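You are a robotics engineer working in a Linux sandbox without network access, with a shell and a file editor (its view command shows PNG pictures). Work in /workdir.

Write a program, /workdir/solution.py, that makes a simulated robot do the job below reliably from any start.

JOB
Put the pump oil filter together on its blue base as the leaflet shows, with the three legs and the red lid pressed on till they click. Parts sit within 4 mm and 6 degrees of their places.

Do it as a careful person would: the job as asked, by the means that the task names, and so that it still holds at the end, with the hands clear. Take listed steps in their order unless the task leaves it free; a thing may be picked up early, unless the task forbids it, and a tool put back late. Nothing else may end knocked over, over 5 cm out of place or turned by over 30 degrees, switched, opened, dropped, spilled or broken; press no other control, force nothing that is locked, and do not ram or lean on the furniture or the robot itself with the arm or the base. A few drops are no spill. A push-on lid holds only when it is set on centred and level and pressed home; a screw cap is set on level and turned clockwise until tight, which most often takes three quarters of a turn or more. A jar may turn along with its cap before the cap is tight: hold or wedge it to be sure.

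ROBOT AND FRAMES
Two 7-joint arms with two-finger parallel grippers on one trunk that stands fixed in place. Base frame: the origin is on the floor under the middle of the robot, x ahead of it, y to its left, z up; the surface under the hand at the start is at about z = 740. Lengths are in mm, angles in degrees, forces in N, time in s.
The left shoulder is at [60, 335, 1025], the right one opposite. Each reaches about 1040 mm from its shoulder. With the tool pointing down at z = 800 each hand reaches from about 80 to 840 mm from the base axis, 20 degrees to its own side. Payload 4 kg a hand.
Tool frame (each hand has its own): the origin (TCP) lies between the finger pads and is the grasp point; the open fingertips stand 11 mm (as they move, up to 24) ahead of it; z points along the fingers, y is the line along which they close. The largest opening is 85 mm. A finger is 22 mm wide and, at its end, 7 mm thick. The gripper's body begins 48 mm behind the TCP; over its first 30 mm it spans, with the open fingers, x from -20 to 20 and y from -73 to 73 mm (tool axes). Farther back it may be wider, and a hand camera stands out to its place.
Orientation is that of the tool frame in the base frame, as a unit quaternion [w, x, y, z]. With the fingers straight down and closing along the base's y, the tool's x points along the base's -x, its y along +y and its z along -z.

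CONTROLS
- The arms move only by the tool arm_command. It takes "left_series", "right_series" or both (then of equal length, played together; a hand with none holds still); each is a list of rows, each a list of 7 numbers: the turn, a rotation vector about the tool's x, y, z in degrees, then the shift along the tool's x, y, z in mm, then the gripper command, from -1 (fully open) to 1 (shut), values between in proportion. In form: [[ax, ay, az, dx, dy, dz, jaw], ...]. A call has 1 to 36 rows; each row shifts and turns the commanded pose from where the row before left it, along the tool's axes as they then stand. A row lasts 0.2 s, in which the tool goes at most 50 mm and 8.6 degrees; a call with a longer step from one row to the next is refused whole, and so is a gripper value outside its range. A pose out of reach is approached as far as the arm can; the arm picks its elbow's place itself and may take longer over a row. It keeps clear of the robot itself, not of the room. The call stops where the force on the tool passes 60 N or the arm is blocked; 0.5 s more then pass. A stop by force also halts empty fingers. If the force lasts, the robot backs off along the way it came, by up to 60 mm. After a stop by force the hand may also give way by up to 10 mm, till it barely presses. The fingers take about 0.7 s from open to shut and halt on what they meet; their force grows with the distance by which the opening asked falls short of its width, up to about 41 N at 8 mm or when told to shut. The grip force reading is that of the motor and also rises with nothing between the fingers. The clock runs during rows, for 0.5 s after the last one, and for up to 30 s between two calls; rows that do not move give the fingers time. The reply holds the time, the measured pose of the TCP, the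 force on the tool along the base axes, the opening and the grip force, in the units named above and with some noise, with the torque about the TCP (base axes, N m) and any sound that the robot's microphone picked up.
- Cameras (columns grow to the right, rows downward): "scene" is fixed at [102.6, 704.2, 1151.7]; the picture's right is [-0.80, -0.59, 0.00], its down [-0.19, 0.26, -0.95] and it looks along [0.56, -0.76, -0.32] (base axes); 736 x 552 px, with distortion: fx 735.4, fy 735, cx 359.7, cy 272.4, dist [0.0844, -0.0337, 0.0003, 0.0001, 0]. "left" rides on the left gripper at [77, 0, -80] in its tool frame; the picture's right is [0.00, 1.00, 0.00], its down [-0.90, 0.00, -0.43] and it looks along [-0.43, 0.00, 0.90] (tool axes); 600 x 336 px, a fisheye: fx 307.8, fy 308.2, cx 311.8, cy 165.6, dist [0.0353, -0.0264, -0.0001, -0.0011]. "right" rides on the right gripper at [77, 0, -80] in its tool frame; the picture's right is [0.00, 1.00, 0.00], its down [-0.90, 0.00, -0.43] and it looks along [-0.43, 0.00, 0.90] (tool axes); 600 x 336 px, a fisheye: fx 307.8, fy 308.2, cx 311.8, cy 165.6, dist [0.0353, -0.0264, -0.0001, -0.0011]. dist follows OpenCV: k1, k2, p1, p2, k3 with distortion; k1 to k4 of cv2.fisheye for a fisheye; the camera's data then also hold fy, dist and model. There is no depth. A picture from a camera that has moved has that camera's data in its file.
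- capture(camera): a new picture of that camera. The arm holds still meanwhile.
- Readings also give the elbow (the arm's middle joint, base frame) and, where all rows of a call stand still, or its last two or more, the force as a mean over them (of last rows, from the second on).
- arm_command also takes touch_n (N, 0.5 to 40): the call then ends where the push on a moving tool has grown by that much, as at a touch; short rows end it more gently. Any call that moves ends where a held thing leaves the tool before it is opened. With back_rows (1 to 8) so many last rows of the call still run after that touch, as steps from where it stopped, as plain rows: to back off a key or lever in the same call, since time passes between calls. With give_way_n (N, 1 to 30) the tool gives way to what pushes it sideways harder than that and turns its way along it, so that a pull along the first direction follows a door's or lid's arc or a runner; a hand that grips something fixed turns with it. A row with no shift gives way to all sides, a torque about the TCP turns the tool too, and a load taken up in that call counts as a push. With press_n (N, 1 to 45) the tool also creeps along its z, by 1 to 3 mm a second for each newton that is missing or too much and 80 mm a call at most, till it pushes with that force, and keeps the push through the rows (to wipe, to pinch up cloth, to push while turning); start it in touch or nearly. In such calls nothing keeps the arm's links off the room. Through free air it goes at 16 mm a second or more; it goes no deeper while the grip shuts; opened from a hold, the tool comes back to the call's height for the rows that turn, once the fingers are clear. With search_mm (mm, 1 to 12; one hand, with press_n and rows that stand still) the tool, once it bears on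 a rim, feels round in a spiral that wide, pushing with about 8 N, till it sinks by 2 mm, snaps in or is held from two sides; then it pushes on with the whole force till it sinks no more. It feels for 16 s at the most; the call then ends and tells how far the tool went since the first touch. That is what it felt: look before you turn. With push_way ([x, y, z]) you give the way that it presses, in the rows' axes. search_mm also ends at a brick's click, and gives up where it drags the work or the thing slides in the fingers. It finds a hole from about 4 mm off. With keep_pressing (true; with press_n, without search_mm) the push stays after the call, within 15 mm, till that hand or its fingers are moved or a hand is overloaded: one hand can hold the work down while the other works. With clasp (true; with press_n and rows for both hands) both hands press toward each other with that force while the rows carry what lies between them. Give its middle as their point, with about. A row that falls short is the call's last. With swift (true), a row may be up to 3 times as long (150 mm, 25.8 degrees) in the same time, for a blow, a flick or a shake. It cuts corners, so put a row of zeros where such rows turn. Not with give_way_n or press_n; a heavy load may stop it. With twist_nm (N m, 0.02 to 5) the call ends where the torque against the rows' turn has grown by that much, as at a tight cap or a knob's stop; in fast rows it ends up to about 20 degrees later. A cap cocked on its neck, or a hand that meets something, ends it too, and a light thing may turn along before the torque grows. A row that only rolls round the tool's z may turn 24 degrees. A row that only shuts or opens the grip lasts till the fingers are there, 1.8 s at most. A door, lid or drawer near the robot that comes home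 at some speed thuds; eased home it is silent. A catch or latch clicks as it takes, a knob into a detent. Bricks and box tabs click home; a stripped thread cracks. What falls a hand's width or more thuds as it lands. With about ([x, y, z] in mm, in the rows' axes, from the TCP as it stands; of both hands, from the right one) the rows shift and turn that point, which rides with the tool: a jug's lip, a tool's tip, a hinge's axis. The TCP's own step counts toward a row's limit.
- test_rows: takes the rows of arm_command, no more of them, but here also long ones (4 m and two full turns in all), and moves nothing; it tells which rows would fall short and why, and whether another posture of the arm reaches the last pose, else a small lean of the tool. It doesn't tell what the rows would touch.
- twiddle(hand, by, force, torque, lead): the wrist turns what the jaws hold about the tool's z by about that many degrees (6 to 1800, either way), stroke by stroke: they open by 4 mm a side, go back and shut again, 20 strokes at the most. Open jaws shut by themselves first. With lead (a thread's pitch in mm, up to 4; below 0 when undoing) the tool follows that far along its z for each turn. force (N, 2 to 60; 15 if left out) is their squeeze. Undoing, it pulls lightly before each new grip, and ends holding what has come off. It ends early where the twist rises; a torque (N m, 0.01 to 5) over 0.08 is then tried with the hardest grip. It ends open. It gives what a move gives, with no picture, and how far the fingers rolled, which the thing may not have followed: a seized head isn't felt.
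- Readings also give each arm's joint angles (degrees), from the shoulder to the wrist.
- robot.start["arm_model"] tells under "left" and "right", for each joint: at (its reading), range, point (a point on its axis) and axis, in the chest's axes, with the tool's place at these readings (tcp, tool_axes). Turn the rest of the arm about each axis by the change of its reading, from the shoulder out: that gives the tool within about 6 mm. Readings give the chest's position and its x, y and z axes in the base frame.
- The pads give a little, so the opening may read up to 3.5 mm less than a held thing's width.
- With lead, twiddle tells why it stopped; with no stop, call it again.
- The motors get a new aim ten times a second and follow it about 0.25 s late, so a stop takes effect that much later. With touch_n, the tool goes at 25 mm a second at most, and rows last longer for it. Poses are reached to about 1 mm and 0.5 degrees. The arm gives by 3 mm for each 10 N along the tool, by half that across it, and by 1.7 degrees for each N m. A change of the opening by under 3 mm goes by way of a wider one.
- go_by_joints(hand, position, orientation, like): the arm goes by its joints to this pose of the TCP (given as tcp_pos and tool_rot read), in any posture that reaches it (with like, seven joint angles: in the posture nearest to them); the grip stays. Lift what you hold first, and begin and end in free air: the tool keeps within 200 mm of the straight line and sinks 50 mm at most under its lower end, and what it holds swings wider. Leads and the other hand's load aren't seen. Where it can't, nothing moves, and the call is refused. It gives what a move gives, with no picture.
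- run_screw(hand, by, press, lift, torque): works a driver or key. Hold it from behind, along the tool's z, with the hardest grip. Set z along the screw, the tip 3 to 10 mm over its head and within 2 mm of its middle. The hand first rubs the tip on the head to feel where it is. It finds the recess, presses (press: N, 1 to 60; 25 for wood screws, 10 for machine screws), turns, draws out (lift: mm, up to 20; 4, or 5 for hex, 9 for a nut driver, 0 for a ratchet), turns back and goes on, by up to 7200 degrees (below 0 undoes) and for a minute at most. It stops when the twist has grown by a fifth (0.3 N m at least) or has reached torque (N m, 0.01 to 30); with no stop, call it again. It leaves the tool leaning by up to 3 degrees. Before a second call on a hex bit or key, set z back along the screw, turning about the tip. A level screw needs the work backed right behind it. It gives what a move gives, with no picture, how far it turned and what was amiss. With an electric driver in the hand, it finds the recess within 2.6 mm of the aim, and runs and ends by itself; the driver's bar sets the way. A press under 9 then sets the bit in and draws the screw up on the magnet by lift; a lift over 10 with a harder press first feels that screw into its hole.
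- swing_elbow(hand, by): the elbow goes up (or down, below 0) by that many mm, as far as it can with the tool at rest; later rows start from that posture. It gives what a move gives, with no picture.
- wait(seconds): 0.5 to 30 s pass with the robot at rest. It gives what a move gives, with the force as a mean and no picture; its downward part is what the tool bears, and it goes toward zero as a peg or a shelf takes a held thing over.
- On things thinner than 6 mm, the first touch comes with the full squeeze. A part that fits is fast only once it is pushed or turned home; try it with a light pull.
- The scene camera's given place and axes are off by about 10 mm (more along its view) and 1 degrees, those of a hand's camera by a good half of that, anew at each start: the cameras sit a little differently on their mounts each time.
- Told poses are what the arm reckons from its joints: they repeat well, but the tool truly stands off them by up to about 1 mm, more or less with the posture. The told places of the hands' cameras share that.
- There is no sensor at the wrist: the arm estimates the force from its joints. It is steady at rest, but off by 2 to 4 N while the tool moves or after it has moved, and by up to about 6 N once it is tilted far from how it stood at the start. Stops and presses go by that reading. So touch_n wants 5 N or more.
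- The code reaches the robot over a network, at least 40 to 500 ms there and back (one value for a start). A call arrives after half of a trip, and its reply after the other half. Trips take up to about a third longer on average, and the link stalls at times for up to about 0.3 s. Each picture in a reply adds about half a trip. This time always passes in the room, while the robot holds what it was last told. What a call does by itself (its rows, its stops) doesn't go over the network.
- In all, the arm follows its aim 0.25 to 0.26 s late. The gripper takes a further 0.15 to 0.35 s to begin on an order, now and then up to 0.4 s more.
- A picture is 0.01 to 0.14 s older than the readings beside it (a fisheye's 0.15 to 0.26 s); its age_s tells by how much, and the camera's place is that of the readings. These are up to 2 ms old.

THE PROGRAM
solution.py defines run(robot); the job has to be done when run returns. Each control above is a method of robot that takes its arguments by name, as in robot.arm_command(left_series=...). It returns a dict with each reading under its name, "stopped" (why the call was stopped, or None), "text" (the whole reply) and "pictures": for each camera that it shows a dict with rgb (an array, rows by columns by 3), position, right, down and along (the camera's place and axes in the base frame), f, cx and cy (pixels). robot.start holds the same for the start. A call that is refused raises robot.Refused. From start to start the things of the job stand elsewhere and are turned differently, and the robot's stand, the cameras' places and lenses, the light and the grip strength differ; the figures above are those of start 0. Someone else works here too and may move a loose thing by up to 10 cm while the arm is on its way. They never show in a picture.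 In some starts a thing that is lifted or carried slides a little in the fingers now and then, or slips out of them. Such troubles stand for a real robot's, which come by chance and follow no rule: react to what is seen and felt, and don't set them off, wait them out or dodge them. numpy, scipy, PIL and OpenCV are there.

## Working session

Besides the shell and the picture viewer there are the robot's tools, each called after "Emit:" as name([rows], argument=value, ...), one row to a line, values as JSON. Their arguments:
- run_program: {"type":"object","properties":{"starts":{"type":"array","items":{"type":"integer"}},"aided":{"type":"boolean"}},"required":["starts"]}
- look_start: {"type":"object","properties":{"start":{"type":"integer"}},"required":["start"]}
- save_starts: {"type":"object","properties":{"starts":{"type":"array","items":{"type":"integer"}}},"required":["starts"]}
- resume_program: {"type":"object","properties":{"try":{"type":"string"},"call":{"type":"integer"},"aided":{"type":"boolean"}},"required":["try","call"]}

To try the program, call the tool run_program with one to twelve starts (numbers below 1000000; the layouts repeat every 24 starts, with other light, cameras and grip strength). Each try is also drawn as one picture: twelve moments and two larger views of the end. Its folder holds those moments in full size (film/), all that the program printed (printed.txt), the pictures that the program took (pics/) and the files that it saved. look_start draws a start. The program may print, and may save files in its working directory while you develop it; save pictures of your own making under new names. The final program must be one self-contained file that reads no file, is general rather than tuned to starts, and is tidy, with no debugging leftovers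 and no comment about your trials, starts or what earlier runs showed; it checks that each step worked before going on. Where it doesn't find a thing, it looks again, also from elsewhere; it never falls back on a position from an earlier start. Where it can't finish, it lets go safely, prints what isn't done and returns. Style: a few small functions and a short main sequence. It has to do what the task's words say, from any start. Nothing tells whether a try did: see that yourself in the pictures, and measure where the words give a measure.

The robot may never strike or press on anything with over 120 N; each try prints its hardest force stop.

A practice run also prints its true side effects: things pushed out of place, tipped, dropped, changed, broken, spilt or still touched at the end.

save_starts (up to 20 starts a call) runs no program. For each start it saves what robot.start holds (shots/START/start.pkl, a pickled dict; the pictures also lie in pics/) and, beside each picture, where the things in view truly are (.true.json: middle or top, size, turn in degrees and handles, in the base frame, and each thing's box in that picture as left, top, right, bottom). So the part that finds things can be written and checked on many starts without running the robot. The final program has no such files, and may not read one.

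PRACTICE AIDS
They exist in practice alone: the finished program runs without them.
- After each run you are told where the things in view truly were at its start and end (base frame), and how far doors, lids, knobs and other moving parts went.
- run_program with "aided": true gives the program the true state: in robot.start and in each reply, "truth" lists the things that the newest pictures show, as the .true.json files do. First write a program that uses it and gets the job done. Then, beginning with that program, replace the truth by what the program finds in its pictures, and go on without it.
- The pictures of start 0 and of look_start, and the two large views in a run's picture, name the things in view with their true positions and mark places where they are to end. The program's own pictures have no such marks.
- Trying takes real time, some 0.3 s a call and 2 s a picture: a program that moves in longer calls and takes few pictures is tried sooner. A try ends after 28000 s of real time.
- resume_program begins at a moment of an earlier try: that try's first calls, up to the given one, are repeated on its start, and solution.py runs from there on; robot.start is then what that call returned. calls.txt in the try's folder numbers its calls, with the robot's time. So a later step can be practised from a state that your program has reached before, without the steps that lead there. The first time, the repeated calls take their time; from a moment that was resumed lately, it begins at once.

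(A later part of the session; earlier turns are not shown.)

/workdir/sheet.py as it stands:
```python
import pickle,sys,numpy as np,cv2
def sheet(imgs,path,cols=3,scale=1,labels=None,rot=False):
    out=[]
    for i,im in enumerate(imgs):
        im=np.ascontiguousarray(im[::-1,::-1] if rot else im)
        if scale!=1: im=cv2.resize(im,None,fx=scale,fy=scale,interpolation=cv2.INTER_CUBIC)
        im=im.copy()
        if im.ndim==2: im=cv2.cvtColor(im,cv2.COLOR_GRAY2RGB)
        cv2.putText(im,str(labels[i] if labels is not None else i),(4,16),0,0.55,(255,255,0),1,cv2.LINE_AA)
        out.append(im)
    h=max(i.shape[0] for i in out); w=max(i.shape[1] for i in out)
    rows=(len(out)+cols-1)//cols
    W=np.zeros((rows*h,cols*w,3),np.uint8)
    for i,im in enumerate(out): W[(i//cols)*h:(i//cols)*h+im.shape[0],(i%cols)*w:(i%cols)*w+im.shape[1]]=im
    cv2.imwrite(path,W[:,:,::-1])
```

```bash
cd /workdir && cat src/see.py
```

```text
# ---------------------------------------------------------------- seeing

def fingertip(gap):
    """How far the fingertips stand ahead of the TCP."""
    return np.interp(gap, (0, 28, 44, 60, 85), (24.3, 23.8, 22, 19, 11))


class View:
    """One picture of a hand's camera, in a log colour space whose origin is the table's wood."""

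    def __init__(self, picture, tool, gap, mount, wood=None):
        self.picture, self.tool, self.gap, self.mount = picture, tool, gap, mount
        light = np.log(cv2.GaussianBlur(picture['rgb'].astype(np.float32), (0, 0), 0.7) + 20)
        colour = light @ np.float32([[1 / 3, 1, 0.5], [1 / 3, -1, 0.5], [1 / 3, 0, -1]])
        height, width = colour.shape[:2]
        self.wood = np.median(colour[:height * 2 // 3, width // 4:-width // 4], (0, 1)) if wood is None else wood
        self.colour = colour - self.wood
        gx, gy = (cv2.Sobel(colour, -1, *d, scale=1 / 8) for d in ((1, 0), (0, 1)))
        self.tensor = np.dstack([(a * b).sum(2) for a, b in ((gx, gx), (gx, gy), (gy, gy))])
        self.blurred = 0, self.tensor
        self.open = self.unhidden()

    @property
    def camera(self):
        return self.tool @ self.mount

    def project(self, P):
        """Pixels of points that are given in the camera's frame."""
        p = self.picture
        r = np.hypot(P[..., 0], P[..., 1]) + 1e-9
        t = np.minimum(np.arctan2(r, P[..., 2]), 1.4)
        bent = t * np.polyval([*p['dist'][::-1], 1], t * t) / r
        return P[..., :2] * bent[..., None] * (p['f'], p['fy']) + (p['cx'], p['cy'])

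    def pixels(self, P):
        return self.project(at(inv(self.camera), P))

    def unhidden(self):
        """Mask of the pixels that the hand's own fingers leave free."""
        mask = np.zeros(self.colour.shape[:2], np.uint8)
        mask[3:-3, 3:-3] = 1
        links = [[(x, out, back) for x in (-wide, wide) for out in outs for back in backs] for wide, outs, backs in (
            (11, (0, 7.5), (0, 38)), (8, (6, 14), (6, 44)), (14, (4, 30), (44, 56)), (19, (-1, 38), (54, 70)))]
        for side in (-1, 1):
            for link in links:
                P = np.array(link) * (1, side, -1) + (0, side * self.gap / 2, fingertip(self.gap))
                pixels = self.project(at(inv(self.mount), (P[:, None] + P) / 2))
                cv2.fillConvexPoly(mask, cv2.convexHull(np.round(pixels.reshape(-1, 2)).astype(np.int32)), 0)
        return cv2.erode(mask, np.ones((3, 3))).astype(np.float32)

    def sample(self, image, pixels, how=cv2.INTER_LINEAR):
        flat = pixels.reshape(-1, pixels.shape[-2], 2).astype(np.float32)
        return cv2.remap(image, flat, None, how).reshape(*pixels.shape[:-1], *image.shape[2:])

    def shows(self, P):
        return self.sample(self.open, self.pixels(P))

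    def likeness(self, name, P):
        """From 0 to 1: how well the colours at these points suit the part; with no name, anything but wood."""
        colour = self.sample(self.colour, self.pixels(P))
        foreign = 1 - np.exp(-((colour[..., 1:] / (0.05, 0.11)) ** 2).sum(-1) ** 2)
        if name is None:
            return foreign
        return foreign * np.exp(-(((colour - TINTS[name][:3]) / TINTS[name][3:]) ** 2).sum(-1) / 6)

    def outline(self, name, T, others=(), every=1):
        """Points and directions, in the part's frame, of those edges that this view would show."""
        eye = at(inv(T), self.camera[:3, 3])
        points, ways = (np.vstack(a)[::every] for a in zip(*[piece.edges(eye) for piece in SHAPES[name]]))
        sight = (eye - points) / norm(eye - points, axis=1)[:, None]
        rays = points[:, None] + np.r_[0.6, 1:30:1.5, 30:200:3][:, None] * sight[:, None]
        shown = np.ones(len(points), bool)
        for other, O in [(name, T), *others]:
            local = at(inv(O) @ T, rays[shown])
            shown[shown] = ~np.any([piece.holds(local) for piece in SHAPES[other] if not piece.clear], axis=(0, 2))
        shown[0] = True
        return points[shown], ways[shown]

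    def trace(self, T, points, ways):
        """Pixels of edge points and the edges' normals there, for one pose or a stack of them."""
        C = inv(self.camera) @ T
        R = np.swapaxes(C[..., :3, :3], -1, -2)
        P = points @ R + C[..., None, :3, 3]
        pixels = self.project(P)
        along = self.project(P + 0.1 * ways @ R) - pixels
        return pixels, along[..., ::-1] * (-1, 1) / (norm(along, axis=-1, keepdims=True) + 1e-9)

    def contrast(self, pixels, normals, blur):
        """From 0 to 1: how clearly the picture has an edge of that direction at those pixels."""
        if blur != self.blurred[0]:
            self.blurred = blur, cv2.GaussianBlur(self.tensor, (0, 0), blur) if blur else self.tensor
        a, b, c = np.moveaxis(self.sample(self.blurred[1], pixels), -1, 0)
        x, y = normals[..., 0], normals[..., 1]
        across = a * x * x + 2 * b * x * y + c * y * y
        return np.maximum(2 * across - a - c, 0) / (a + c + 0.02 ** 2)

    def nearest_edges(self, pixels, normals, reach):
        """Signed distances to the picture's edges along the normals, and weights for them."""
        s = np.arange(-2 * reach - 1, 2 * reach + 1.01, 0.5)
        profile = self.sample(self.colour, pixels[:, None] + s[:, None] * normals[:, None], cv2.INTER_CUBIC)
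        slope = norm(profile[:, 2:] - profile[:, :-2], axis=2)
        before, here, after = slope[:, :-2], slope[:, 1:-1], slope[:, 2:]
        clear = here ** 2 / (here ** 2 + 0.04 ** 2) * (here >= before) * (here > after)
        best = np.arange(len(pixels)), (clear * here ** 0.3 * np.exp(-0.5 * (s[2:-2] / reach) ** 2)).argmax(1)
        shift = s[2:-2] + 0.25 * np.clip((before - after) / (before - 2 * here + after - 1e-9), -2, 2)
        return shift[best], clear[best] * self.sample(self.open, pixels[None])[0]


LEVEL = (20, 20, 0.01, 0.01, 0.01, 20)
FREE = (20, 20, 20, 10, 10, 10)


def refine(name, T, views, slack, others=(), frame=None):
    """Fit a part's pose to the edges in the views; slack is the doubt about it along and about the frame's axes."""
    frame = pose(middle(name, T)) if frame is None else frame
    local, slack, x = inv(frame) @ T, np.array(slack, float), np.zeros(6)
    for turn, reach in enumerate((3, 2, 2, 1.5, 1, 1)):
        poses = np.array([frame @ pose(y[:3], y[3:]) @ local for y in x + np.eye(7, 6, -1) * 0.01])
        if turn % 3 == 0:
            outlines = [v.outline(name, poses[0], others) for v in views]
        H, g = np.diag(slack ** -2), -x / slack ** 2
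        for view, outline in zip(views, outlines):
            pixels, normals = view.trace(poses, *outline)
            miss, weight = view.nearest_edges(pixels[0], normals[0], reach)
            weight /= (1 + (miss / reach) ** 2) ** 2
            J = ((pixels[1:] - pixels[0]) * normals[0]).sum(2) / 0.01
            H, g = H + J * weight @ J.T, g + J @ (weight * miss)
        x = x + np.linalg.solve(H, g)
    return frame @ pose(x[:3], x[3:]) @ local


def match(name, poses, views, others=(), coarse=0):
    """For poses near each other: how far the views bear out the part's outline and colour, give or take coarse mm."""
    T = poses[len(poses) // 2]
    core = np.einsum('nij,kj->nki', poses[:, :3, :3], CORES[name][:60]) + poses[:, None, :3, 3]
    edges, colours = [], []
    for view in views:
        pixels, normals = view.trace(poses, *view.outline(name, T, others, 3 if coarse else 1))
        blur = round(coarse * view.picture['f'] / norm(view.camera[:3, 3] - middle(name, T)))
        edges.append((view.contrast(pixels, normals, blur), view.sample(view.open, pixels)))
        colours.append((view.likeness(name, core), view.shows(core)))
    edge, colour = (sum((a * b).sum(1) for a, b in c) / (5 + sum(b.sum(1) for a, b in c)) for c in (edges, colours))
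    return edge * np.clip(0.4 + 1.5 * colour, 0, 1) / FAINT.get(name, 1)


CELL = 2
GRID = np.mgrid[320:960:CELL, -560:560:CELL].transpose(1, 2, 0).astype(float)


def cells(P):
    index = np.round((P[..., :2] - GRID[0, 0]) / CELL).astype(int)
    return tuple(np.clip(index[..., k], 0, GRID.shape[k] - 1) for k in (0, 1))


def guesses(name, tilt, views, clutter, count=6):
    """Rough poses at that tilt, where the part's footprint covers most of its colour and little of it lies around."""
    rest, grid = resting(name, tilt), GRID[::2, ::2]
    P = np.dstack([grid, np.full(grid.shape[:2], middle(name, rest)[2])])
    seen = [v.shows(P) for v in views]
    like = sum(v.likeness(name, P) * s for v, s in zip(views, seen)) / (sum(seen) + 0.3)
    turns = [spin(a) @ rest for a in range(0, 1 if name in ROUND and tilt % 180 == 0 else 360, 6)]
    fits = []
    for T in turns:
        footprint = np.zeros((81, 81))
        footprint[tuple(np.round(at(T, CORES[name])[:, :2] / (2 * CELL) + 40).astype(int).T)] = 1
        tight, wide = (cv2.GaussianBlur(footprint / footprint.sum(), (0, 0), blur) for blur in (0.7, 4))
        fits.append(cv2.filter2D(like, -1, tight - wide, borderType=cv2.BORDER_CONSTANT))
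    peaks = np.where(fits == ndimage.maximum_filter(fits, 7, mode='wrap'), fits, 0) * (clutter[::2, ::2] == 0)
    best = np.unravel_index(np.argsort(-peaks.ravel())[:count], peaks.shape)
    return [pose((*grid[i, j], 0)) @ turns[k] for k, i, j in zip(*best)]


def sweep(name, T, views, others=(), step=3):
    """The best pose on a grid of level shifts."""
    shifts = np.arange(-4, 5) * step
    poses = np.array([pose((x, y, 0)) @ T for x in shifts for y in shifts])
    return poses[match(name, poses, views, others, coarse=0.6 * step).argmax()]


def best_of(name, poses, views, others=(), handicap=0):
    """Score and pose of the best fit; all but the first have to win by the handicap."""
    scores = np.array([match(name, T[None], views, others)[0] for T in poses])
    best = np.argmax(scores + handicap * (np.arange(len(poses)) == 0))
    return scores[best], poses[best]


def recheck(name, T, views, others=()):
    """Score and fitted pose of a part that is expected at about T."""
    starts = T, sweep(name, T, views, others, 1), sweep(name, sweep(name, T, views, others), views, others, 1)
    return best_of(name, [refine(name, X, views, LEVEL, others) for X in starts], views, others, 0.01)


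def settle(name, T, views, others=()):
    """Score and fitted pose of a part near T: as it rests on the table, unless it clearly lies on another one."""
    fits = [recheck(name, T, views, others)[1]]
    footprint = cKDTree(at(fits[0], BODIES[name][::9])[:, :2])
    if any(footprint.query(at(O, BODIES[other][::9])[:, :2], distance_upper_bound=5)[0].min() < 5 for other, O in others):
        fits += [recheck(name, up(10) @ T, views, others)[1]]
        fits += [refine(name, X, views, FREE, others) for X in fits]
    return best_of(name, fits, views, others, 0.03)


def detect(name, views, others=(), clutter=np.zeros(GRID.shape[:2])):
    """Score and pose of the best fit of a part anywhere on the table."""
    found = [(0, None)]
    for tilt in TILTS.get(name, (0,)):
        rough = []
        for T in guesses(name, tilt, views, clutter):
            near = [v for v in views if v.shows(at(T, CORES[name][:60])).mean() > 0.3]
            if near and not claimed(name, T, others):
                T = refine(name, sweep(name, T, near), near, LEVEL)
                rough.append((best_of(name, [T], near)[0], T, near))
        for _, T, near in sorted(rough, key=lambda r: -r[0])[:2]:
            found.append(settle(name, T, near, [(n, O) for n, O in others if norm(O[:2, 3] - T[:2, 3]) < 160]))
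        if max(f[0] for f in found) > 0.75:
            break
    return max(found, key=lambda f: f[0])


def in_fingers(name, T, view, others=()):
    """Score and fitted pose of a held part that was last known at T; it may have slid or swung since."""
    grip, loose = view.tool @ up(fingertip(view.gap) - 10), 1 if name in ROUND else 4
    moves = np.array([(drop, swing) for drop in range(-10, 40) for swing in np.linspace(-5, 5, 11) * loose ** 0.7])
    poses = np.array([up(-drop) @ grip @ tip_over(swing) @ inv(grip) @ T for drop, swing in moves])
    odds = match(name, poses, [view], others, coarse=0.6) - 0.01 * abs(moves[:, 1]) / loose
    fits = [refine(name, X, [view], np.array((0.2, 0.1, along, 0.05, 0.1, 0.1)) * loose, others, grip)
            for X, along in ((T, 0.2), (poses[odds.argmax()], 1))]
    return best_of(name, fits, [view], others, 0.03)


def claimed(name, T, others):
    """Whether a like part is already known to be there."""
    return any(other == name and norm(middle(name, O) - middle(name, T)) < 12 for other, O in others)


def fit_mount(views):
    """Adjust the camera's place on the hand till the views agree on the base; tells whether they do."""
    mount, start, body, sightings = views[0].mount, views[0].mount.copy(), BODIES['base'][::150], []
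    for view in views:
        fit, T = detect('base', [view])
        if fit > 0.6 and view.shows(at(T, body)).mean() > 0.6:
            for _ in range(2):
                T = refine('base', T, [view], FREE)
            sightings.append((view, T, view.pixels(at(T, body)), view.shows(at(T, body))[:, None]))
    if len(sightings) < 4:
        return False

    def misfit(x):
        mount[:] = start @ pose(x[:3], x[3:6])
        P = at(sightings[0][1] @ pose((*x[6:8], 0), (0, 0, x[8])), body)
        return np.concatenate([((v.pixels(P) - seen) * shown).ravel() for v, _, seen, shown in sightings])

    base = sightings[0][1]
    sightings[0] = sightings[0][0], pose((*base[:2, 3], TABLE), (0, 0, turn_of(base)[2])), *sightings[0][2:]
    x = least_squares(lambda x: np.r_[misfit(x), x[:6] / (6, 6, 6, 0.6, 0.6, 0.6)], np.zeros(9)).x
    agreed = np.sqrt(np.mean(misfit(x) ** 2)) < 1
    if not agreed:
        mount[:] = start
    for view in views:
        view.open = view.unhidden()
    return agreed
```

```bash
cd /workdir && cat src/move.py
```

```text
# ---------------------------------------------------------------- room to move

@cache
def hull(gap):
    """Points on the outside of the hand, in the tool's frame."""
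    sections = (0, (0, 7), 11), (18, (8,), 11), (36, (14,), 13), (46, (22, 31), 14), (60, (31,), 20)
    fingers = [(x, side * (gap / 2 + out), fingertip(gap) - back) for back, outs, wide in sections
               for side in (-1, 1) for out in outs for x in np.linspace(-wide, wide, 5)]
    palm = [(x, y, -48) for x in (-20, 0, 20) for y in range(-48, 49, 8)]
    camera = [(x, y, z) for x, z in ((45, -62), (65, -62), (85, -66), (105, -78)) for y in range(-40, 41, 10)]
    return np.vstack([fingers, palm, camera, *[lifted(circle(48, count=16), z) for z in (-85, -150, -230)]])


class Relief:
    """How high things stand on the table, once for each of a row of margins around them."""
    MARGINS = np.array([0, 2, 4, 6, 10, 22])

    def __init__(self, things, clutter=0):
        top = np.float32(np.zeros(GRID.shape[:2]) + clutter)
        for name, T in things:
            P = at(T, BODIES[name])
            np.maximum.at(top, cells(P), P[:, 2])
        discs = [np.uint8(np.hypot(*np.mgrid[-n:n + 1, -n:n + 1]) < n + 0.5) for n in self.MARGINS // CELL]
        self.tops = np.maximum([cv2.dilate(top, d) + min(m / 2, 3) for d, m in zip(discs, self.MARGINS)], TABLE)

    def overlap(self, poses, body):
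        """For each margin and pose: by how much the body would have to rise to be clear."""
        P = body @ np.swapaxes(poses[:, :3, :3], 1, 2) + poses[:, None, :3, 3]
        return (self.tops[(slice(None), *cells(P))] - P[..., 2]).max(2)

    def crowding(self, poses, gap):
        overlap = self.overlap(poses, hull(round(gap)))
        return (100, 30, 8, 3, 1, 0) @ np.clip(overlap / 2, 0, 1) + 20 * np.maximum(overlap[0], 0)

    def free_spot(self, near):
        room = ndimage.distance_transform_edt(self.tops[1] <= TABLE) * CELL
        handy = (abs(GRID - (560, 0)) < (150, 330)).all(2)
        merit = handy * (np.minimum(room, 100) - 0.15 * norm(GRID - near, axis=2) + 1000)
        return pose((*GRID.reshape(-1, 2)[merit.argmax()], 0))


def clutter_of(views, things):
    """Heights for whatever else covers the wood, taken to lean back from its front edge as a leaflet does."""
    P = np.dstack([GRID, np.full(GRID.shape[:2], TABLE)])
    bare = np.any([v.shows(P) * (1 - v.likeness(None, P)) > 0.5 for v in views], axis=0)
    bare = ndimage.binary_opening(bare, np.ones((11, 11)))
    covered = ~bare & (bare.cumsum(0) > 20) & (Relief(things).tops[-1] <= TABLE)
    covered = ndimage.binary_opening(covered, np.ones((5, 5)))
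    rows = np.arange(len(covered))[:, None]
    depth = (rows - np.maximum.accumulate(rows * ~covered)) * CELL
    return covered * (TABLE + np.minimum(15 + 2 * depth, 270))


# ---------------------------------------------------------------- the arms

class Mishap(Exception):
    """Things are not as they were thought to be."""


def hand(p, heading=0, pitch=0):
    """Tool pose with the fingers down; at heading 0 the camera is on the far side, and pitch swings it up."""
    return pose(p, (0, 0, heading)) @ tip_over(-pitch) @ FLIP


def heading_of(T):
    return np.degrees(np.arctan2(T[..., 1, 0] + T[..., 0, 1], T[..., 0, 0] - T[..., 1, 1]))


def camera_pose(picture):
    T = pose(picture['position'])
    T[:3, :3] = Rotation.from_matrix(np.transpose([picture[k] for k in ('right', 'down', 'along')])).as_matrix()
    return T


class Arm:
    UPPER, FORE, HAND = 421, 314, 309

    def __init__(self, robot, side):
        self.robot, self.side, self.reply = robot, side, robot.start
        self.sign = 1 if side == 'left' else -1
        self.shoulder = np.add(robot.start['chest position'], (60, 335 * self.sign, 0))
        self.told_mount = inv(self.pose) @ camera_pose(robot.start['pictures'][side])
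        self.mount, self.wood, self.jaw, self.clicked = self.told_mount.copy(), None, -1.0, False

    @property
    def pose(self):
        T = pose(self.reply[self.side + '_tcp_pos'])
        T[:3, :3] = Rotation.from_quat(np.roll(self.reply[self.side + '_tool_rot'], -1)).as_matrix()
        return T

    @property
    def gap(self):
        return self.reply[self.side + '_finger_gap']

    def look(self):
        picture = self.robot.capture(camera=self.side)['pictures'][self.side]
        tool = camera_pose(picture) @ inv(self.told_mount)
        tool[:3, 3] = self.pose[:3, 3]
        view = View(picture, tool, self.gap, self.mount, self.wood)
        self.wood = view.wood
        return view

    def bearing(self, T):
        return np.degrees(np.arctan2(T[..., 1, 3] - self.shoulder[1], T[..., 0, 3] - self.shoulder[0]))

    def wrist(self, T):
        return T[..., :3, 3] - self.HAND * T[..., :3, 2] - self.shoulder

    def strain(self, poses):
        """Cost of a stack of tool poses: long reach, a straight or overbent wrist, and much roll."""
        (x, y, z), (tx, ty, tz) = self.wrist(poses).T, poses[:, :3, 2].T
        out, reach = np.hypot(x, y), np.sqrt(x * x + y * y + z * z)
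        corner = np.clip((self.FORE ** 2 + reach ** 2 - self.UPPER ** 2) / (2 * self.FORE * reach), -1, 1)
        bend = np.degrees(np.arctan2(z, out) - np.arccos(corner) - np.arctan2(tz, (x * tx + y * ty) / out))
        lean = np.degrees(np.arcsin((x * ty - y * tx) / out))
        roll = abs(wrap(heading_of(poses) - self.bearing(poses)))
        excess = np.array([(reach - 680) / 20, (25 - np.hypot(np.maximum(bend, 0), lean)) / 5, (bend - 100) / 4,
                           roll / 90, (roll - 140) / 10, -self.sign * poses[:, 1, 3] / 200])
        return (np.maximum(excess, 0) ** 2).sum(0) + 1000 * ((reach < 290) | (reach > 722) | (roll > 160))

    def reachable(self, T):
        """The pose, drawn in toward the shoulder if it is too far out."""
        x, y, z = self.wrist(T)
        return pose(np.array([x, y, 0]) * min(np.sqrt(715 ** 2 - z * z) / np.hypot(x, y) - 1, 0)) @ T

    def path(self, goals, step):
        """Poses through the goals, with the wrist rolling the way round that its joint allows."""
        def coordinates(T, about):
            heading = about + wrap(heading_of(T) - about)
            return np.r_[T[:3, 3], heading, turn_of(spin(-heading) @ T @ FLIP)]

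        roll = -self.sign * self.reply[self.side + '_joint angles'][6]
        stops = [coordinates(self.pose, self.bearing(self.pose) + roll), *[coordinates(T, self.bearing(T)) for T in goals]]
        counts = [int(max(norm(d[:3]) / step, norm(d[3:]) / 7)) + 2 for d in np.diff(stops, axis=0)]
        return [pose(x[:3], (0, 0, x[3])) @ pose(turn=x[4:]) @ FLIP
                for a, b, count in zip(stops, stops[1:], counts) for x in np.linspace(a, b, count)[1:]]

    def send(self, rows, **options):
        """Play rows of turns and shifts; tells whether something stopped them."""
        rows = [[*map(float, row), self.jaw] for row in rows]
        for first in range(0, len(rows), 36):
            self.reply = self.robot.arm_command(**{self.side + '_series': rows[first:first + 36]}, **options)
            self.clicked |= 'snap' in str(self.reply.get('heard'))
            if self.reply['stopped']:
                return True
        return False

    def move(self, *goals, step=40, **options):
        poses = [self.pose, *self.path(goals, step)]
        steps = [inv(A) @ B for A, B in zip(poses, poses[1:])]
        return self.send([[*turn_of(D), *D[:3, 3]] for D in steps] + [[0] * 6] * 2, **options)

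    def rise(self, height):
        self.move(self.reachable(up(height) @ self.pose), step=20)

    def grip(self, gap):
        self.jaw = float(np.clip(1 - 2 * gap / 85, -1, 1))
        self.send([[0] * 6])

    def travel(self, goal, relief, load=None):
        """Go to the goal, or as near over it as the relief allows; a load is kept low all the way."""
        poses = np.array([self.pose, *self.path([goal], 15)])
        body = hull(self.gap) if load is None else np.r_[hull(self.gap), load]
        clear = poses[:, 2, 3] + relief.overlap(poses, body)[-1] + (40 if load is None else 22)
        apart = abs(np.arange(len(poses)) - np.arange(len(poses))[:, None])
        heights = np.maximum(clear - 20 * np.maximum(apart - 1, 0), goal[2, 3] if load is None else 0).max(1)
        if load is None:
            heights[:] = max(*heights, min(poses[0, 2, 3], goal[2, 3] + 100))
        route = [self.reachable(up(z - T[2, 3]) @ T) for z, T in zip(heights, poses)]
        end = self.reachable(up(max(clear[-1] - goal[2, 3], 0)) @ goal)
        return self.move(*(route[0], route[-1]) if load is None else route, end, step=40 if load is None else 22)

    def park(self):
        home = hand((400, 450 * self.sign, 1050))
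        if norm(self.pose - home) > 10:
            self.move(self.aloft(), home)
            self.reply = self.robot.swing_elbow(hand=self.side, by=100)

    def aloft(self):
        return self.reachable(up(max(1030 - self.pose[2, 3], 0)) @ self.pose)

    def look_from(self, T, *via):
        self.move(*via, self.reachable(T))
        return self.look()

    def facing(self, target, roll, pitch, distance):
        """Tool pose from which the camera sees the target above the fingers."""
        heading = self.bearing(pose(target)) + roll
        return hand(target - at(hand((0, 0, 0), heading, pitch) @ self.mount, (0, -0.15 * distance, distance)), heading, pitch)
```

```bash
cd /workdir && cat src/task.py
```

```text
# ---------------------------------------------------------------- planning a grasp

# Ways to hold a part: its width there, the fingertips' height over its foot, the extra opening, a cost.
HOLDS = dict(beaker=[(55, 52, 22, 0)], leg=[(16, 64, 12, 0), (16, 72, 12, 1), (16, 80, 12, 2)], cup=[(54, 58, 22, 0)],
             strainer=[(44, 3, 22, 0)], cartridge=[(44, 38, 22, 0)], spreader=[(44, 3, 22, 0)], lid=[(60, 2, 22, 0)],
             bracket=[(27, 1.5, 20, 0)], funnel=[(56, 40, 22, 0), (10, 1, 24, 0)])
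Grasp = namedtuple('Grasp', 'tool width opening cost')
Place = namedtuple('Place', 'pose lean')
HOPELESS = 120


def grasps(name):
    """All the ways to hold a part, each with the tool's pose in the part's frame."""
    sites = [np.eye(4)] if name in ROUND else [spin(a) @ pose((52, 0, 0), (0, 0, b)) for a in PIN_ANGLES for b in (0, 180)]
    steepest = 136 if name in TILTS else 32
    for (width, height, room, cost), site, pitch in product(HOLDS[name], sites, range(-steepest, steepest + 1, 8)):
        slant = abs(np.sin(np.radians(pitch)))
        if (height > 1) == (abs(pitch) < 100) or name != 'funnel':
            for deeper in (0, 6) if slant > 0.6 else (0,):
                tool = site @ hand((0, 0, height + 11 * slant), 0, pitch) @ up(deeper - fingertip(width))
                yield Grasp(tool, width, width + room, cost + 2 * (pitch < 0) + 6 * slant ** 2 * (deeper == 0))


def easiest(arm, name, place, tool, gap, relief, since=None):
    """Cost and pose of the part for the best way to have it at a place with the tool so placed on it."""
    T = place.pose
    if name in ROUND and tilt_of(T) % 170 > 10:
        T = pose(T[:3, 3], (0, 0, np.degrees(np.arctan2(T[1, 2], T[0, 2])))) @ tip_over(tilt_of(T))
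    turned = T @ (SPINS if name in ROUND else SPINS[:1])
    turned = turned[(turned @ tool)[:, 2, 2] < -np.cos(np.radians(place.lean))]
    if not len(turned):
        return np.inf, T
    poses = turned @ tool
    cost = arm.strain(up(25) @ poses) + relief.crowding(poses, gap) + 6 * (1 - poses[:, 2, 2] ** 2) + 60 * poses[:, 2, 1] ** 2
    if since is not None:
        cost += abs(wrap(heading_of(poses) - heading_of(since))) / 60
    return cost.min(), turned[cost.argmin()]


def stopovers(part, relief, socket):
    """Places at which a part can be put down on its way, to be taken up anew."""
    free = [relief.free_spot(np.array(p)) for p in (part.pose[:2, 3], (520, 250), (520, 0), (520, -250))]
    tilts = (80,) if part.name == 'funnel' else TILTS.get(part.name, (0,))[:2]
    rests = [spin(a) @ resting(part.name, tilt) for tilt in tilts
             for a in range(0, 1 if part.name in ROUND and tilt == 0 else 360, 60)]
    places = [Place(spot @ rest, 54) for spot in free for rest in rests]
    return [Place(socket, 34)] * (part.name == 'funnel') + places


SPINS = np.array([spin(a) for a in range(0, 360, 15)])


# ---------------------------------------------------------------- the job

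class Part:
    """A piece of the kit. It belongs at a place on its host, is let go so far over that, and may need pressing."""

    def __init__(self, name, host=None, place=(0, 0, 0), drop=0, force=0):
        self.name, self.host, self.offset, self.drop, self.force = name, host, pose(place), drop, force
        self.pose, self.seated, self.pressed, self.tries = None, False, False, 0

    @property
    def seat(self):
        return self.host.pose @ self.offset

    @property
    def done(self):
        return self.seated and (self.pressed or not self.force)

    def is_at(self, T, shift=3.5, turn=5):
        off = inv(T) @ self.pose
        return norm(off[:3, 3]) < shift and (tilt_of(off) if self.name in ROUND else norm(turn_of(off))) < turn


def leaflet(base):
    """The parts in the order in which the leaflet puts them on the base."""
    bracket = Part('bracket', base, (0, 0, 117))
    cup = Part('cup', bracket, (0, 0, -14))
    lid = Part('lid', cup, (0, 0, 77), force=35)
    return [Part('beaker', base, (0, 0, 11)), *[Part('leg', base, (*pin, 11), force=25) for pin in PINS], bracket, cup,
            Part('strainer', cup, (0, 0, 4), drop=81), Part('cartridge', cup, (0, 0, 14), drop=37),
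            Part('spreader', cup, (0, 0, 66), drop=19), lid, Part('funnel', lid, (0, 0, 9))]


SURE, LIKELY, FAIR = 0.62, 0.5, 0.4
SURVEYS = (((470, 220, 10), (600, 200, 25), (740, 200, 25)),
           ((440, 400, 10), (720, 380, 25), (700, 30, 25), (450, 30, 10)))


class Bench:
    """What is known of the things on the table, and the looks that keep it up to date."""

    def __init__(self, robot):
        self.arms = Arm(robot, 'left'), Arm(robot, 'right')
        self.base, self.rack = Part('base'), Part('rack')
        self.parts, self.clutter = leaflet(self.base), np.zeros(GRID.shape[:2])

    def things(self, *but):
        return [(p.name, p.pose) for p in (self.base, self.rack, *self.parts) if p.pose is not None and p not in but]

    def around(self, part):
        return [(name, T) for name, T in self.things(part) if norm(T[:2, 3] - part.pose[:2, 3]) < 160]

    def relief(self, *but):
        return Relief(self.things(*but), self.clutter)

    def make_way(self, arm):
        for other in self.arms:
            if other is not arm:
                other.park()

    def overview(self, arm, stations):
        self.make_way(arm)
        arm.jaw = -1.0
        return [arm.look_from(hand((x, y * arm.sign, 1040), 0, pitch), arm.aloft()) for x, y, pitch in stations]

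    def calibrate(self, arm):
        """Find how the camera really sits on the hand from looks at the base; returns an overview."""
        for stations in SURVEYS * 2:
            overview = self.overview(arm, stations)
            fit, base = detect('base', overview)
            if fit > LIKELY:
                turns = (0, 25, 340), (-90, 0, 290), (0, 10, 280), (90, 0, 290)
                close = [arm.look_from(arm.facing(middle('base', base), *turn)) for turn in turns]
                if fit_mount(overview + close):
                    return overview
        raise Mishap('the base was not found')

    def survey(self, views=()):
        """Find everything anew, and look from elsewhere for what doesn't show."""
        views, missing = list(views), [self.base, self.rack, *self.parts]
        for stations in [()] * bool(views) + list(SURVEYS):
            views += [view for arm in self.arms if stations for view in self.overview(arm, stations)]
            missing = [part for part in missing if not self.find(part, views)]
            if not missing:
                break
        if not self.clutter.any():
            self.clutter = clutter_of(views, self.things())

    def find(self, part, views):
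        if part.seated or part is self.base and part.pose is not None:
            return part.seated or self.follow_base(views)
        others = self.things(part)
        if part.name == 'leg' and part.pose is None and self.rack.pose is not None:
            part.pose = self.rack.pose @ pose((*RACK_PINS[self.parts.index(part) - 1], 12))
        fit, T = (0, None) if part.pose is None else recheck(part.name, part.pose, views, others)
        if fit < SURE:
            anew = detect(part.name, views, others, self.clutter)
            fit, T = anew if anew[0] > fit + 0.1 * (fit > LIKELY) else (fit, T)
        part.pose = T if fit > LIKELY and not claimed(part.name, T, others) else None
        return part.pose is not None

    def follow_base(self, views, held=None):
        """Bring the base's pose up to date, and with it all that is seated."""
        others = [(p.name, p.pose) for p in self.parts if p.seated or p is held]
        fit, T = recheck('base', self.base.pose, views, others)
        if fit < SURE:
            fit, T = max((fit, T), detect('base', views), key=lambda f: f[0])
        if fit > LIKELY:
            shift = T @ inv(self.base.pose)
            for part in [self.base, *[p for p in self.parts if p.seated]]:
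                part.pose = shift @ part.pose
        return fit > LIKELY

    def confirm(self, part, view):
        """Measure a part that should be under the hand; tells how far it was from where it was thought to be."""
        fit, T = recheck(part.name, part.pose, [view], self.around(part))
        if fit < FAIR:
            raise Mishap(f'the {part.name} is not where it was')
        off, part.pose = T @ inv(part.pose), T
        return off

    def inspect(self, arm, part):
        """Look from two sides whether the part sits in its place."""
        first = arm.look()
        views = [first, arm.look_from(pose(90 * arm.pose[:3, 1] * np.sign(arm.sign * arm.pose[1, 1]) + (0, 0, 60)) @ arm.pose)]
        self.follow_base(views)
        part.pose, others = part.seat, self.around_seat(part)
        fits = [refine(part.name, up(z) @ part.seat, views, (2, 2, 3, 0.5, 0.5, 1), others) for z in (0, 4, 8, 14)]
        fit, part.pose = best_of(part.name, fits, views, others, 0.03)
        part.seated = fit > FAIR and part.is_at(part.seat, 3.5 if part.pressed or not part.force else 7)
        return fit > FAIR

    def around_seat(self, part):
        return [(p.name, p.pose) for p in (self.base, *self.parts) if p is self.base or p.seated and p is not part]

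    def in_the_way(self, part):
        """A loose part that rests on this one, overhangs it or takes up its seat."""
        for other in self.parts:
            if other is not part and not other.seated and other.pose is not None:
                relief = Relief([(other.name, other.pose)])
                above = middle(other.name, other.pose)[2] > middle(part.name, part.pose)[2]
                for T in [part.seat] + [part.pose] * int(above):
                    if relief.overlap(T[None], BODIES[part.name])[2 if other.name == 'funnel' else 0, 0] > 3:
                        return other


def plan(bench, part, goal):
    """Arm, grasp, the part's pose as grasped, and place for the first carry on the cheapest way to the goal.

    With no goal, the part is only to be set aside."""
    here, there = bench.relief(), bench.relief(part)
    options = list(product(bench.arms, grasps(part.name)))
    whim = np.random.default_rng(part.tries).uniform(0, min(2 * part.tries, 8), len(options))

    def costs(place):
        return np.array([easiest(arm, part.name, place, g.tool, g.width + 12, there)[0] + g.cost / 2 for arm, g in options])

    picks = [easiest(arm, part.name, Place(part.pose, 54), g.tool, g.opening, here) for arm, g in options]
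    first = np.array([cost + g.cost / 2 for (cost, T), (arm, g) in zip(picks, options)]) + whim
    places, table = [goal] * bool(goal), [costs(goal)] if goal else []
    rest = np.zeros(len(places))
    if not goal or (first + table[0]).min() > 30:
        places += stopovers(part, there, bench.rack.pose @ pose((*SOCKET, 12.7)))
        table = np.array(table + [costs(place) for place in places[len(table):]])
        hops = (table[:, None] + table).min(2) + 20
        rest = np.array([(i > 0) * np.inf if goal else 20.0 * (tilt_of(p.pose) > 10) for i, p in enumerate(places)])
        for _ in range(2):
            rest = np.minimum(rest, (hops + rest).min(1))
    total = first + table + rest[:, None]
    place, option = np.unravel_index(total.argmin(), total.shape)
    if (first + table)[place, option] > HOPELESS:
        raise Mishap(f'there is no way to take the {part.name}')
    return *options[option], picks[option][1], places[place]


def take(bench, arm, part, grasp):
    """Close the hand on the part, after seeing from above and from between the fingers that it is there."""
    bench.make_way(arm)
    arm.jaw = max(1 - 2 * grasp.opening / 85, -1)
    for _ in range(3):
        arm.travel(up(60) @ part.pose @ grasp.tool, bench.relief())
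        before = part.pose
        bench.confirm(part, arm.look())
        if part.is_at(before, 6, 10):
            break
    goal = part.pose @ grasp.tool
    arm.move(arm.reachable(up(45) @ goal))
    if arm.move(up(20) @ goal, goal, step=5, touch_n=8):
        raise Mishap(f'the hand met something on its way to the {part.name}')
    bench.confirm(part, arm.look())
    if not part.is_at(arm.pose @ inv(grasp.tool), 1.2, 3):
        arm.move(part.pose @ grasp.tool, step=2, touch_n=8)
    arm.grip(0)
    if abs(arm.gap - grasp.width) > 5:
        raise Mishap(f'the fingers missed the {part.name}')
    held = inv(arm.pose) @ part.pose
    return pose((0, -(held @ grasp.tool)[1, 3], 0)) @ held


def watch(arm, part, held, others=()):
    """See how the part now sits in the fingers."""
    view = arm.look()
    if arm.gap < 4:
        raise Mishap(f'the {part.name} slipped out')
    part.pose = in_fingers(part.name, view.tool @ held, view, others)[1]
    return view, inv(view.tool) @ part.pose


def bring(bench, arm, part, held, where):
    """Carry the part to just over the place that where() gives, checking both by eye; returns the aim and the hold."""
    for turn in range(6):
        relief = bench.relief(part)
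        aim = easiest(arm, part.name, where(), inv(held), arm.gap + 12, relief, arm.pose)[1]
        off = at(arm.pose @ held, BODIES[part.name][::20]) - at(aim, BODIES[part.name][::20])
        if turn and abs(off[:, :2]).max() < 2.5:
            break
        arm.travel(aim @ inv(held), relief, at(held, BODIES[part.name][::7]))
        view, held = watch(arm, part, held)
        if norm(aim[:2, 3] - bench.base.pose[:2, 3]) < 70:
            if not bench.follow_base([view], part):
                raise Mishap('the base is not where it was')
            if part.host is not bench.base and part.host.seated:
                part.host.pose = refine(part.host.name, part.host.pose, [view], (0.2, 0.2, 0.01, 0.01, 0.01, 0.01), bench.around(part.host))
    return aim, held


def lower(arm, part, held, aim, touch, feel):
    """Lower the part to the aim; tells whether it got there, and the hold."""
    goal = aim @ inv(held)
    arm.move(up(arm.pose[2, 3] - goal[2, 3] - 6) @ goal, step=5)
    arm.move(up(-5 * touch) @ goal, step=3, touch_n=8)
    for last in (False, True):
        if (arm.pose @ held)[2, 3] - aim[2, 3] > 2.5:
            held = watch(arm, part, held)[1]
        if (arm.pose @ held)[2, 3] - aim[2, 3] < (6 if part.force else 3):
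            return True, held
        if last or not feel:
            return False, held
        arm.send([[0] * 6] * 3, press_n=10, search_mm=4, push_way=[float(c) for c in -arm.pose[2, :3]])


def shift(bench, part, to_seat):
    """Carry a part once: to its seat, or else to a place on the way there or out of the way."""
    def seat():
        return Place(up(part.drop) @ part.seat, 34)

    goal = seat() if to_seat else None
    arm, grasp, part.pose, place = plan(bench, part, goal)
    start = Place(part.pose, 54)
    part.tries += 1
    try:
        held = take(bench, arm, part, grasp)
        arm.clicked = False
        for attempt in range(4):
            home = place is goal and attempt < 3
            if not (part.seated and attempt == 0):
                aim, held = bring(bench, arm, part, held, seat if home else lambda: place if attempt < 3 else start)
                there, held = lower(arm, part, held, aim, not (home and part.drop), attempt > 0)
            if part.seated or there:
                break
        if home and part.force:
            if not arm.clicked:
                arm.move(up(-20) @ arm.pose, step=2, touch_n=part.force)
            part.pressed = arm.clicked or part.seated
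        part.pose = arm.pose @ held
    finally:
        arm.grip(max(grasp.width + 12, arm.gap))
        arm.rise(70)
    if home and not bench.inspect(arm, part) or not home and tilt_of(part.pose) > 10:
        raise Mishap(f'the {part.name} has to be found again')


def assemble(bench, part):
    """Get one part seated, through whatever goes amiss on the way."""
    for _ in range(10):
        try:
            if part.pose is None or bench.base.pose is None or bench.rack.pose is None:
                raise Mishap(f'the {part.name} was not found')
            other = None if part.seated else bench.in_the_way(part)
            shift(bench, other or part, other is None)
        except Mishap as mishap:
            print(mishap)
            bench.survey()
        if part.done:
            return True
    return False


def run(robot):
    bench = Bench(robot)
    try:
        bench.survey([view for arm in bench.arms for view in bench.calibrate(arm)])
        all(assemble(bench, part) for part in bench.parts)
    except Mishap as mishap:
        print(mishap)
    bench.make_way(None)
    undone = [part.name for part in bench.parts if not part.done]
    print('Not done: ' + ', '.join(undone) if undone else 'The filter is put together.')
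```

```bash
cd /workdir && cat src/log.py dev.py build.sh ed.py t8.py; ls runs
```

```text
# ======== development wrapper (not part of the final program)
import pickle, time, traceback
np.set_printoptions(precision=1, suppress=True, linewidth=220)
NAMES={'filter base':'base','catch beaker':'beaker','cup bracket':'bracket','filter cup':'cup','brass strainer':'strainer','paper cartridge':'cartridge','spreader disc':'spreader','filter lid':'lid','oil funnel':'funnel','stand leg':'leg'}
LOG=[];SHOTS=[];TRUTH=[];CLOCK=[0,0];BENCH=[]
def log(*a): LOG.append(f'{CLOCK[1]:3d} {CLOCK[0]:6.1f} '+' '.join(map(str,a)))
def tru(name,T):
    if T is None: return 'None'
    lo,hi=at(T,BODIES[name]).min(0),at(T,BODIES[name]).max(0);c=(lo+hi)/2
    if name in('base','bracket'): c=at(T,(0,14.5 if name=='base' else 17.9,5))
    s=f'{name}@{T[:3,3]} t{tilt_of(T):.1f}'
    m=[t for t in TRUTH if NAMES.get(t['name'])==name]
    if m:
        t=min(m,key=lambda t:norm(np.array(t['centre'][:2])-c[:2]))
        s+=f" ERR{np.r_[c[:2]-t['centre'][:2],lo[2]-t['foot_top_z'][0]]} t{t['tilt']}"
    return s
def hook(owner,name,after):
    f=owner[name] if isinstance(owner,dict) else getattr(owner,name)
    def g(*a,**k):
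        r=f(*a,**k)
        try: after(r,*a,**k)
        except Exception: log('LOGERR',traceback.format_exc())
        return r
    owner.__setitem__(name,g) if isinstance(owner,dict) else setattr(owner,name,g)
class Spy:
    def __init__(s,r): s.r=r;s.start=r.start;s.Refused=r.Refused
    def __getattr__(s,n):
        def f(**k):
            r=getattr(s.r,n)(**k);CLOCK[0]=r.get('clock',CLOCK[0]);CLOCK[1]+=1
            if n=='capture': TRUTH[:]=r.get('truth') or []
            elif n=='swing_elbow': log('  swing',r[k['hand']+'_elbow'],np.round(r[k['hand']+'_joint angles']).astype(int))
            else:
                h='left' if 'left_series' in k else 'right';import sys
                st=str(r['stopped']);st='touch' if 'as much as was' in st else st[:70]
                who=[x.name for x in traceback.extract_stack()[-6:-1] if x.name not in('g','send','move','f')][-2:]
                log(' ',h[0],'.'.join(who),len(k[h+'_series']),{a:b for a,b in k.items() if 'series' not in a} or '',np.array(r[h+'_tcp_pos']),'F',np.array(r[h+'_ft_force']),'gap',r[h+'_finger_gap'],'q',np.round(r[h+'_joint angles']).astype(int),'' if st=='None' else 'STOP '+st,r.get('heard') or '')
            return r
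        return f
def shot(v,arm):
    b=BENCH[0]
    SHOTS.append(dict(n=CLOCK[1],hand=arm.side,pic=v.picture,tool=v.tool,gap=v.gap,wood=v.wood,truth=list(TRUTH),tag=[x.name for x in traceback.extract_stack()[-7:-2] if x.name!='g'][-2:],things=[(n,T.copy()) for n,T in b.things()]))
G=globals()
hook(Arm,'look',shot)
hook(Bench,'__init__',lambda r,b,robot:BENCH.append(b))
hook(G,'fit_mount',lambda r,v:log('MOUNT',r,v[0].mount[:3,3],np.round(turn_of(inv(pose((77,0,-80))@tip_over(-25.45)@spin(90))@v[0].mount),2).tolist()))
hook(G,'detect',lambda r,n,v,o=(),c=0:len(v)>1 and log('detect',f'{r[0]:.2f}',tru(n,r[1])))
hook(G,'recheck',lambda r,n,T,v,o=():traceback.extract_stack()[-3].name!='settle' and log('recheck',f'{r[0]:.2f}',tru(n,r[1]),'moved',r[1][:3,3]-T[:3,3]))
hook(G,'in_fingers',lambda r,n,T,v,o=():log('in_fingers',f'{r[0]:.2f}',tru(n,r[1]),'moved',r[1][:3,3]-T[:3,3]))
hook(G,'plan',lambda r,b,p,g:log('== PLAN',p.name,r[0].side,'grasp',r[1].tool[:3,3],f'lean {180-tilt_of(r[2]@r[1].tool):.0f} head {heading_of(r[2]@r[1].tool):.0f}','seat' if r[3] is g else f'to {r[3].pose[:3,3]} t{tilt_of(r[3].pose):.0f}'))
hook(G,'lower',lambda r,a,p,h,aim,t,f:log('lower',r[0],'off',(a.pose@r[1])[:3,3]-aim[:3,3]))
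hook(Bench,'inspect',lambda r,b,a,p:log('INSPECT',r,p.seated,p.pressed,tru(p.name,p.pose),'off',p.pose[:3,3]-p.seat[:3,3]))
real_run=run
def print(*a):
    import builtins;log('!!',*a);builtins.print(f'{CLOCK[1]}:',*a)
def run(robot):
    t=time.process_time()
    try: real_run(Spy(robot))
    finally:
        log('cpu',time.process_time()-t)
        open('log.txt','w').write('\n'.join(LOG)+'\n')
        pickle.dump(dict(shots=SHOTS,mounts={a.side:a.mount for a in BENCH[0].arms} if BENCH else {}),open('dev.pkl','wb'))
import pickle,glob,json,time,sys
exec(''.join(open(f'/workdir/src/{n}.py').read() for n in ('geo','shapes','see','move','task')))
from sheet import sheet
np.set_printoptions(precision=2,suppress=True,linewidth=200)
NAMES={'filter base':'base','catch beaker':'beaker','cup bracket':'bracket','filter cup':'cup','brass strainer':'strainer','paper cartridge':'cartridge','spreader disc':'spreader','filter lid':'lid','oil funnel':'funnel','stand leg':'leg'}
NOM=pose((77,0,-80))@tip_over(-25.45)@spin(90)
def tpose(t):
    n=NAMES[t['name']];T=pose((*t['centre'][:2],t['foot_top_z'][0]),(0,0,t['yaw'] if n in('base','bracket') else 0))
    return T@pose((0,{'base':-14.5,'bracket':-17.9}.get(n,0),0))
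def truth(tr): return [(NAMES[t['name']],tpose(t),t['tilt']) for t in tr or [] if t['name'] in NAMES]
def load_old(d,M,keep=lambda t:True):
    S=pickle.load(open(d+'/shots.pkl','rb'));V=[];W={}
    for s in S:
        if s['pic']['rgb'].shape[0]!=336 or not(s['tag']=='over' or keep(s['tag'])): continue
        h=s['hand'];T=camera_pose(s['pic'])@inv(NOM);T[:3,3]=s['last'][h+'_tcp_pos']
        v=View(s['pic'],T,s['last'][h+'_finger_gap'],M[h],W.get(h));W[h]=v.wood;v.tag=s['tag'];v.hand=h;v.truth=truth(s['truth']);V.append(v)
    return V
def load(d,keep=lambda s:True):
    D=pickle.load(open(d+'/dev.pkl','rb'));V=[]
    for s in D['shots']:
        if keep(s):
            v=View(s['pic'],s['tool'],s['gap'],D['mounts'][s['hand']],s['wood']);v.n=s['n'];v.tag=s['tag'];v.hand=s['hand'];v.things=s['things'];v.truth=truth(s['truth']);v.raw=s['truth'];V.append(v)
    return V
def draw(v,things,scale=2,mask=False,occl=True):
    im=cv2.resize(v.picture['rgb'],None,fx=scale,fy=scale,interpolation=cv2.INTER_CUBIC)
    for i,(n,T) in enumerate(things):
        px,_=v.trace(T,*v.outline(n,T,things[:i]+things[i+1:] if occl else ()))
        for p,o in zip(px,v.sample(v.open,px[None])[0] if len(px) else []):
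            if o>.5: cv2.circle(im,tuple(np.round(((p+.5)*scale-.5)*16).astype(int)),12,(255,0,255),-1,cv2.LINE_AA,4)
    if mask:
        c,_=cv2.findContours(cv2.resize(v.open,None,fx=scale,fy=scale).round().astype(np.uint8),cv2.RETR_LIST,cv2.CHAIN_APPROX_NONE);cv2.drawContours(im,c,-1,(0,255,255),1)
    return im
def score(n,T,V,o=()): return match(n,T[None],V,o)[0]
class Fake:
    def __init__(s): s.start=pickle.load(open('/workdir/shots/0/start.pkl','rb'))
#!/bin/bash
cd /workdir/src; cat geo.py shapes.py see.py move.py task.py $( [ "$1" = dev ] && echo log.py ) > ../solution.py; cd ..; python -c "import solution" && wc -l solution.py
def sub(f,*pairs):
    s=open('/workdir/src/'+f).read()
    for a,b in zip(pairs[::2],pairs[1::2]):
        assert s.count(a)==1,(f,a,s.count(a))
        s=s.replace(a,b)
    open('/workdir/src/'+f,'w').write(s)
def between(f,a,b,new):
    s=open('/workdir/src/'+f).read();i=s.index(a);j=s.index(b,i+1) if b else len(s)
    open('/workdir/src/'+f,'w').write(s[:i]+new+s[j:])
from dev import *
import cProfile,pstats
V=load('runs/011_start1',lambda s:s['n']<=32 and 'overview' in s['tag'])
b=Bench(Fake())
p=cProfile.Profile();p.enable()
b.survey(V)
for part in b.parts:
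    print(part.name,part.pose[:3,3],end=' ')
    if part.host is b.base:
        t=time.time();a,g,T,pl=plan(b,part,Place(part.seat,34));print(a.side,g.tool[:3,3],heading_of(T@g.tool),180-tilt_of(T@g.tool),pl.pose[:3,3],f'{time.time()-t:.1f}s',end='')
    print()
p.disable();pstats.Stats(p).sort_stats('cumtime').print_stats(22)
cv2.imwrite('tmp/a.png',np.uint8(np.clip(b.relief().tops[0]-740,0,127)*2)[::-1,::-1])
003_start0
004_start0
005_start1
006_start1
007_start1
008_start0
008_start1
009_start11
009_start12
009_start13
009_start16
009_start19
009_start20
009_start21
009_start22
009_start3
009_start4
009_start5
009_start7
010_start0
010_start1
011_start1
012_start0
012_start1
```

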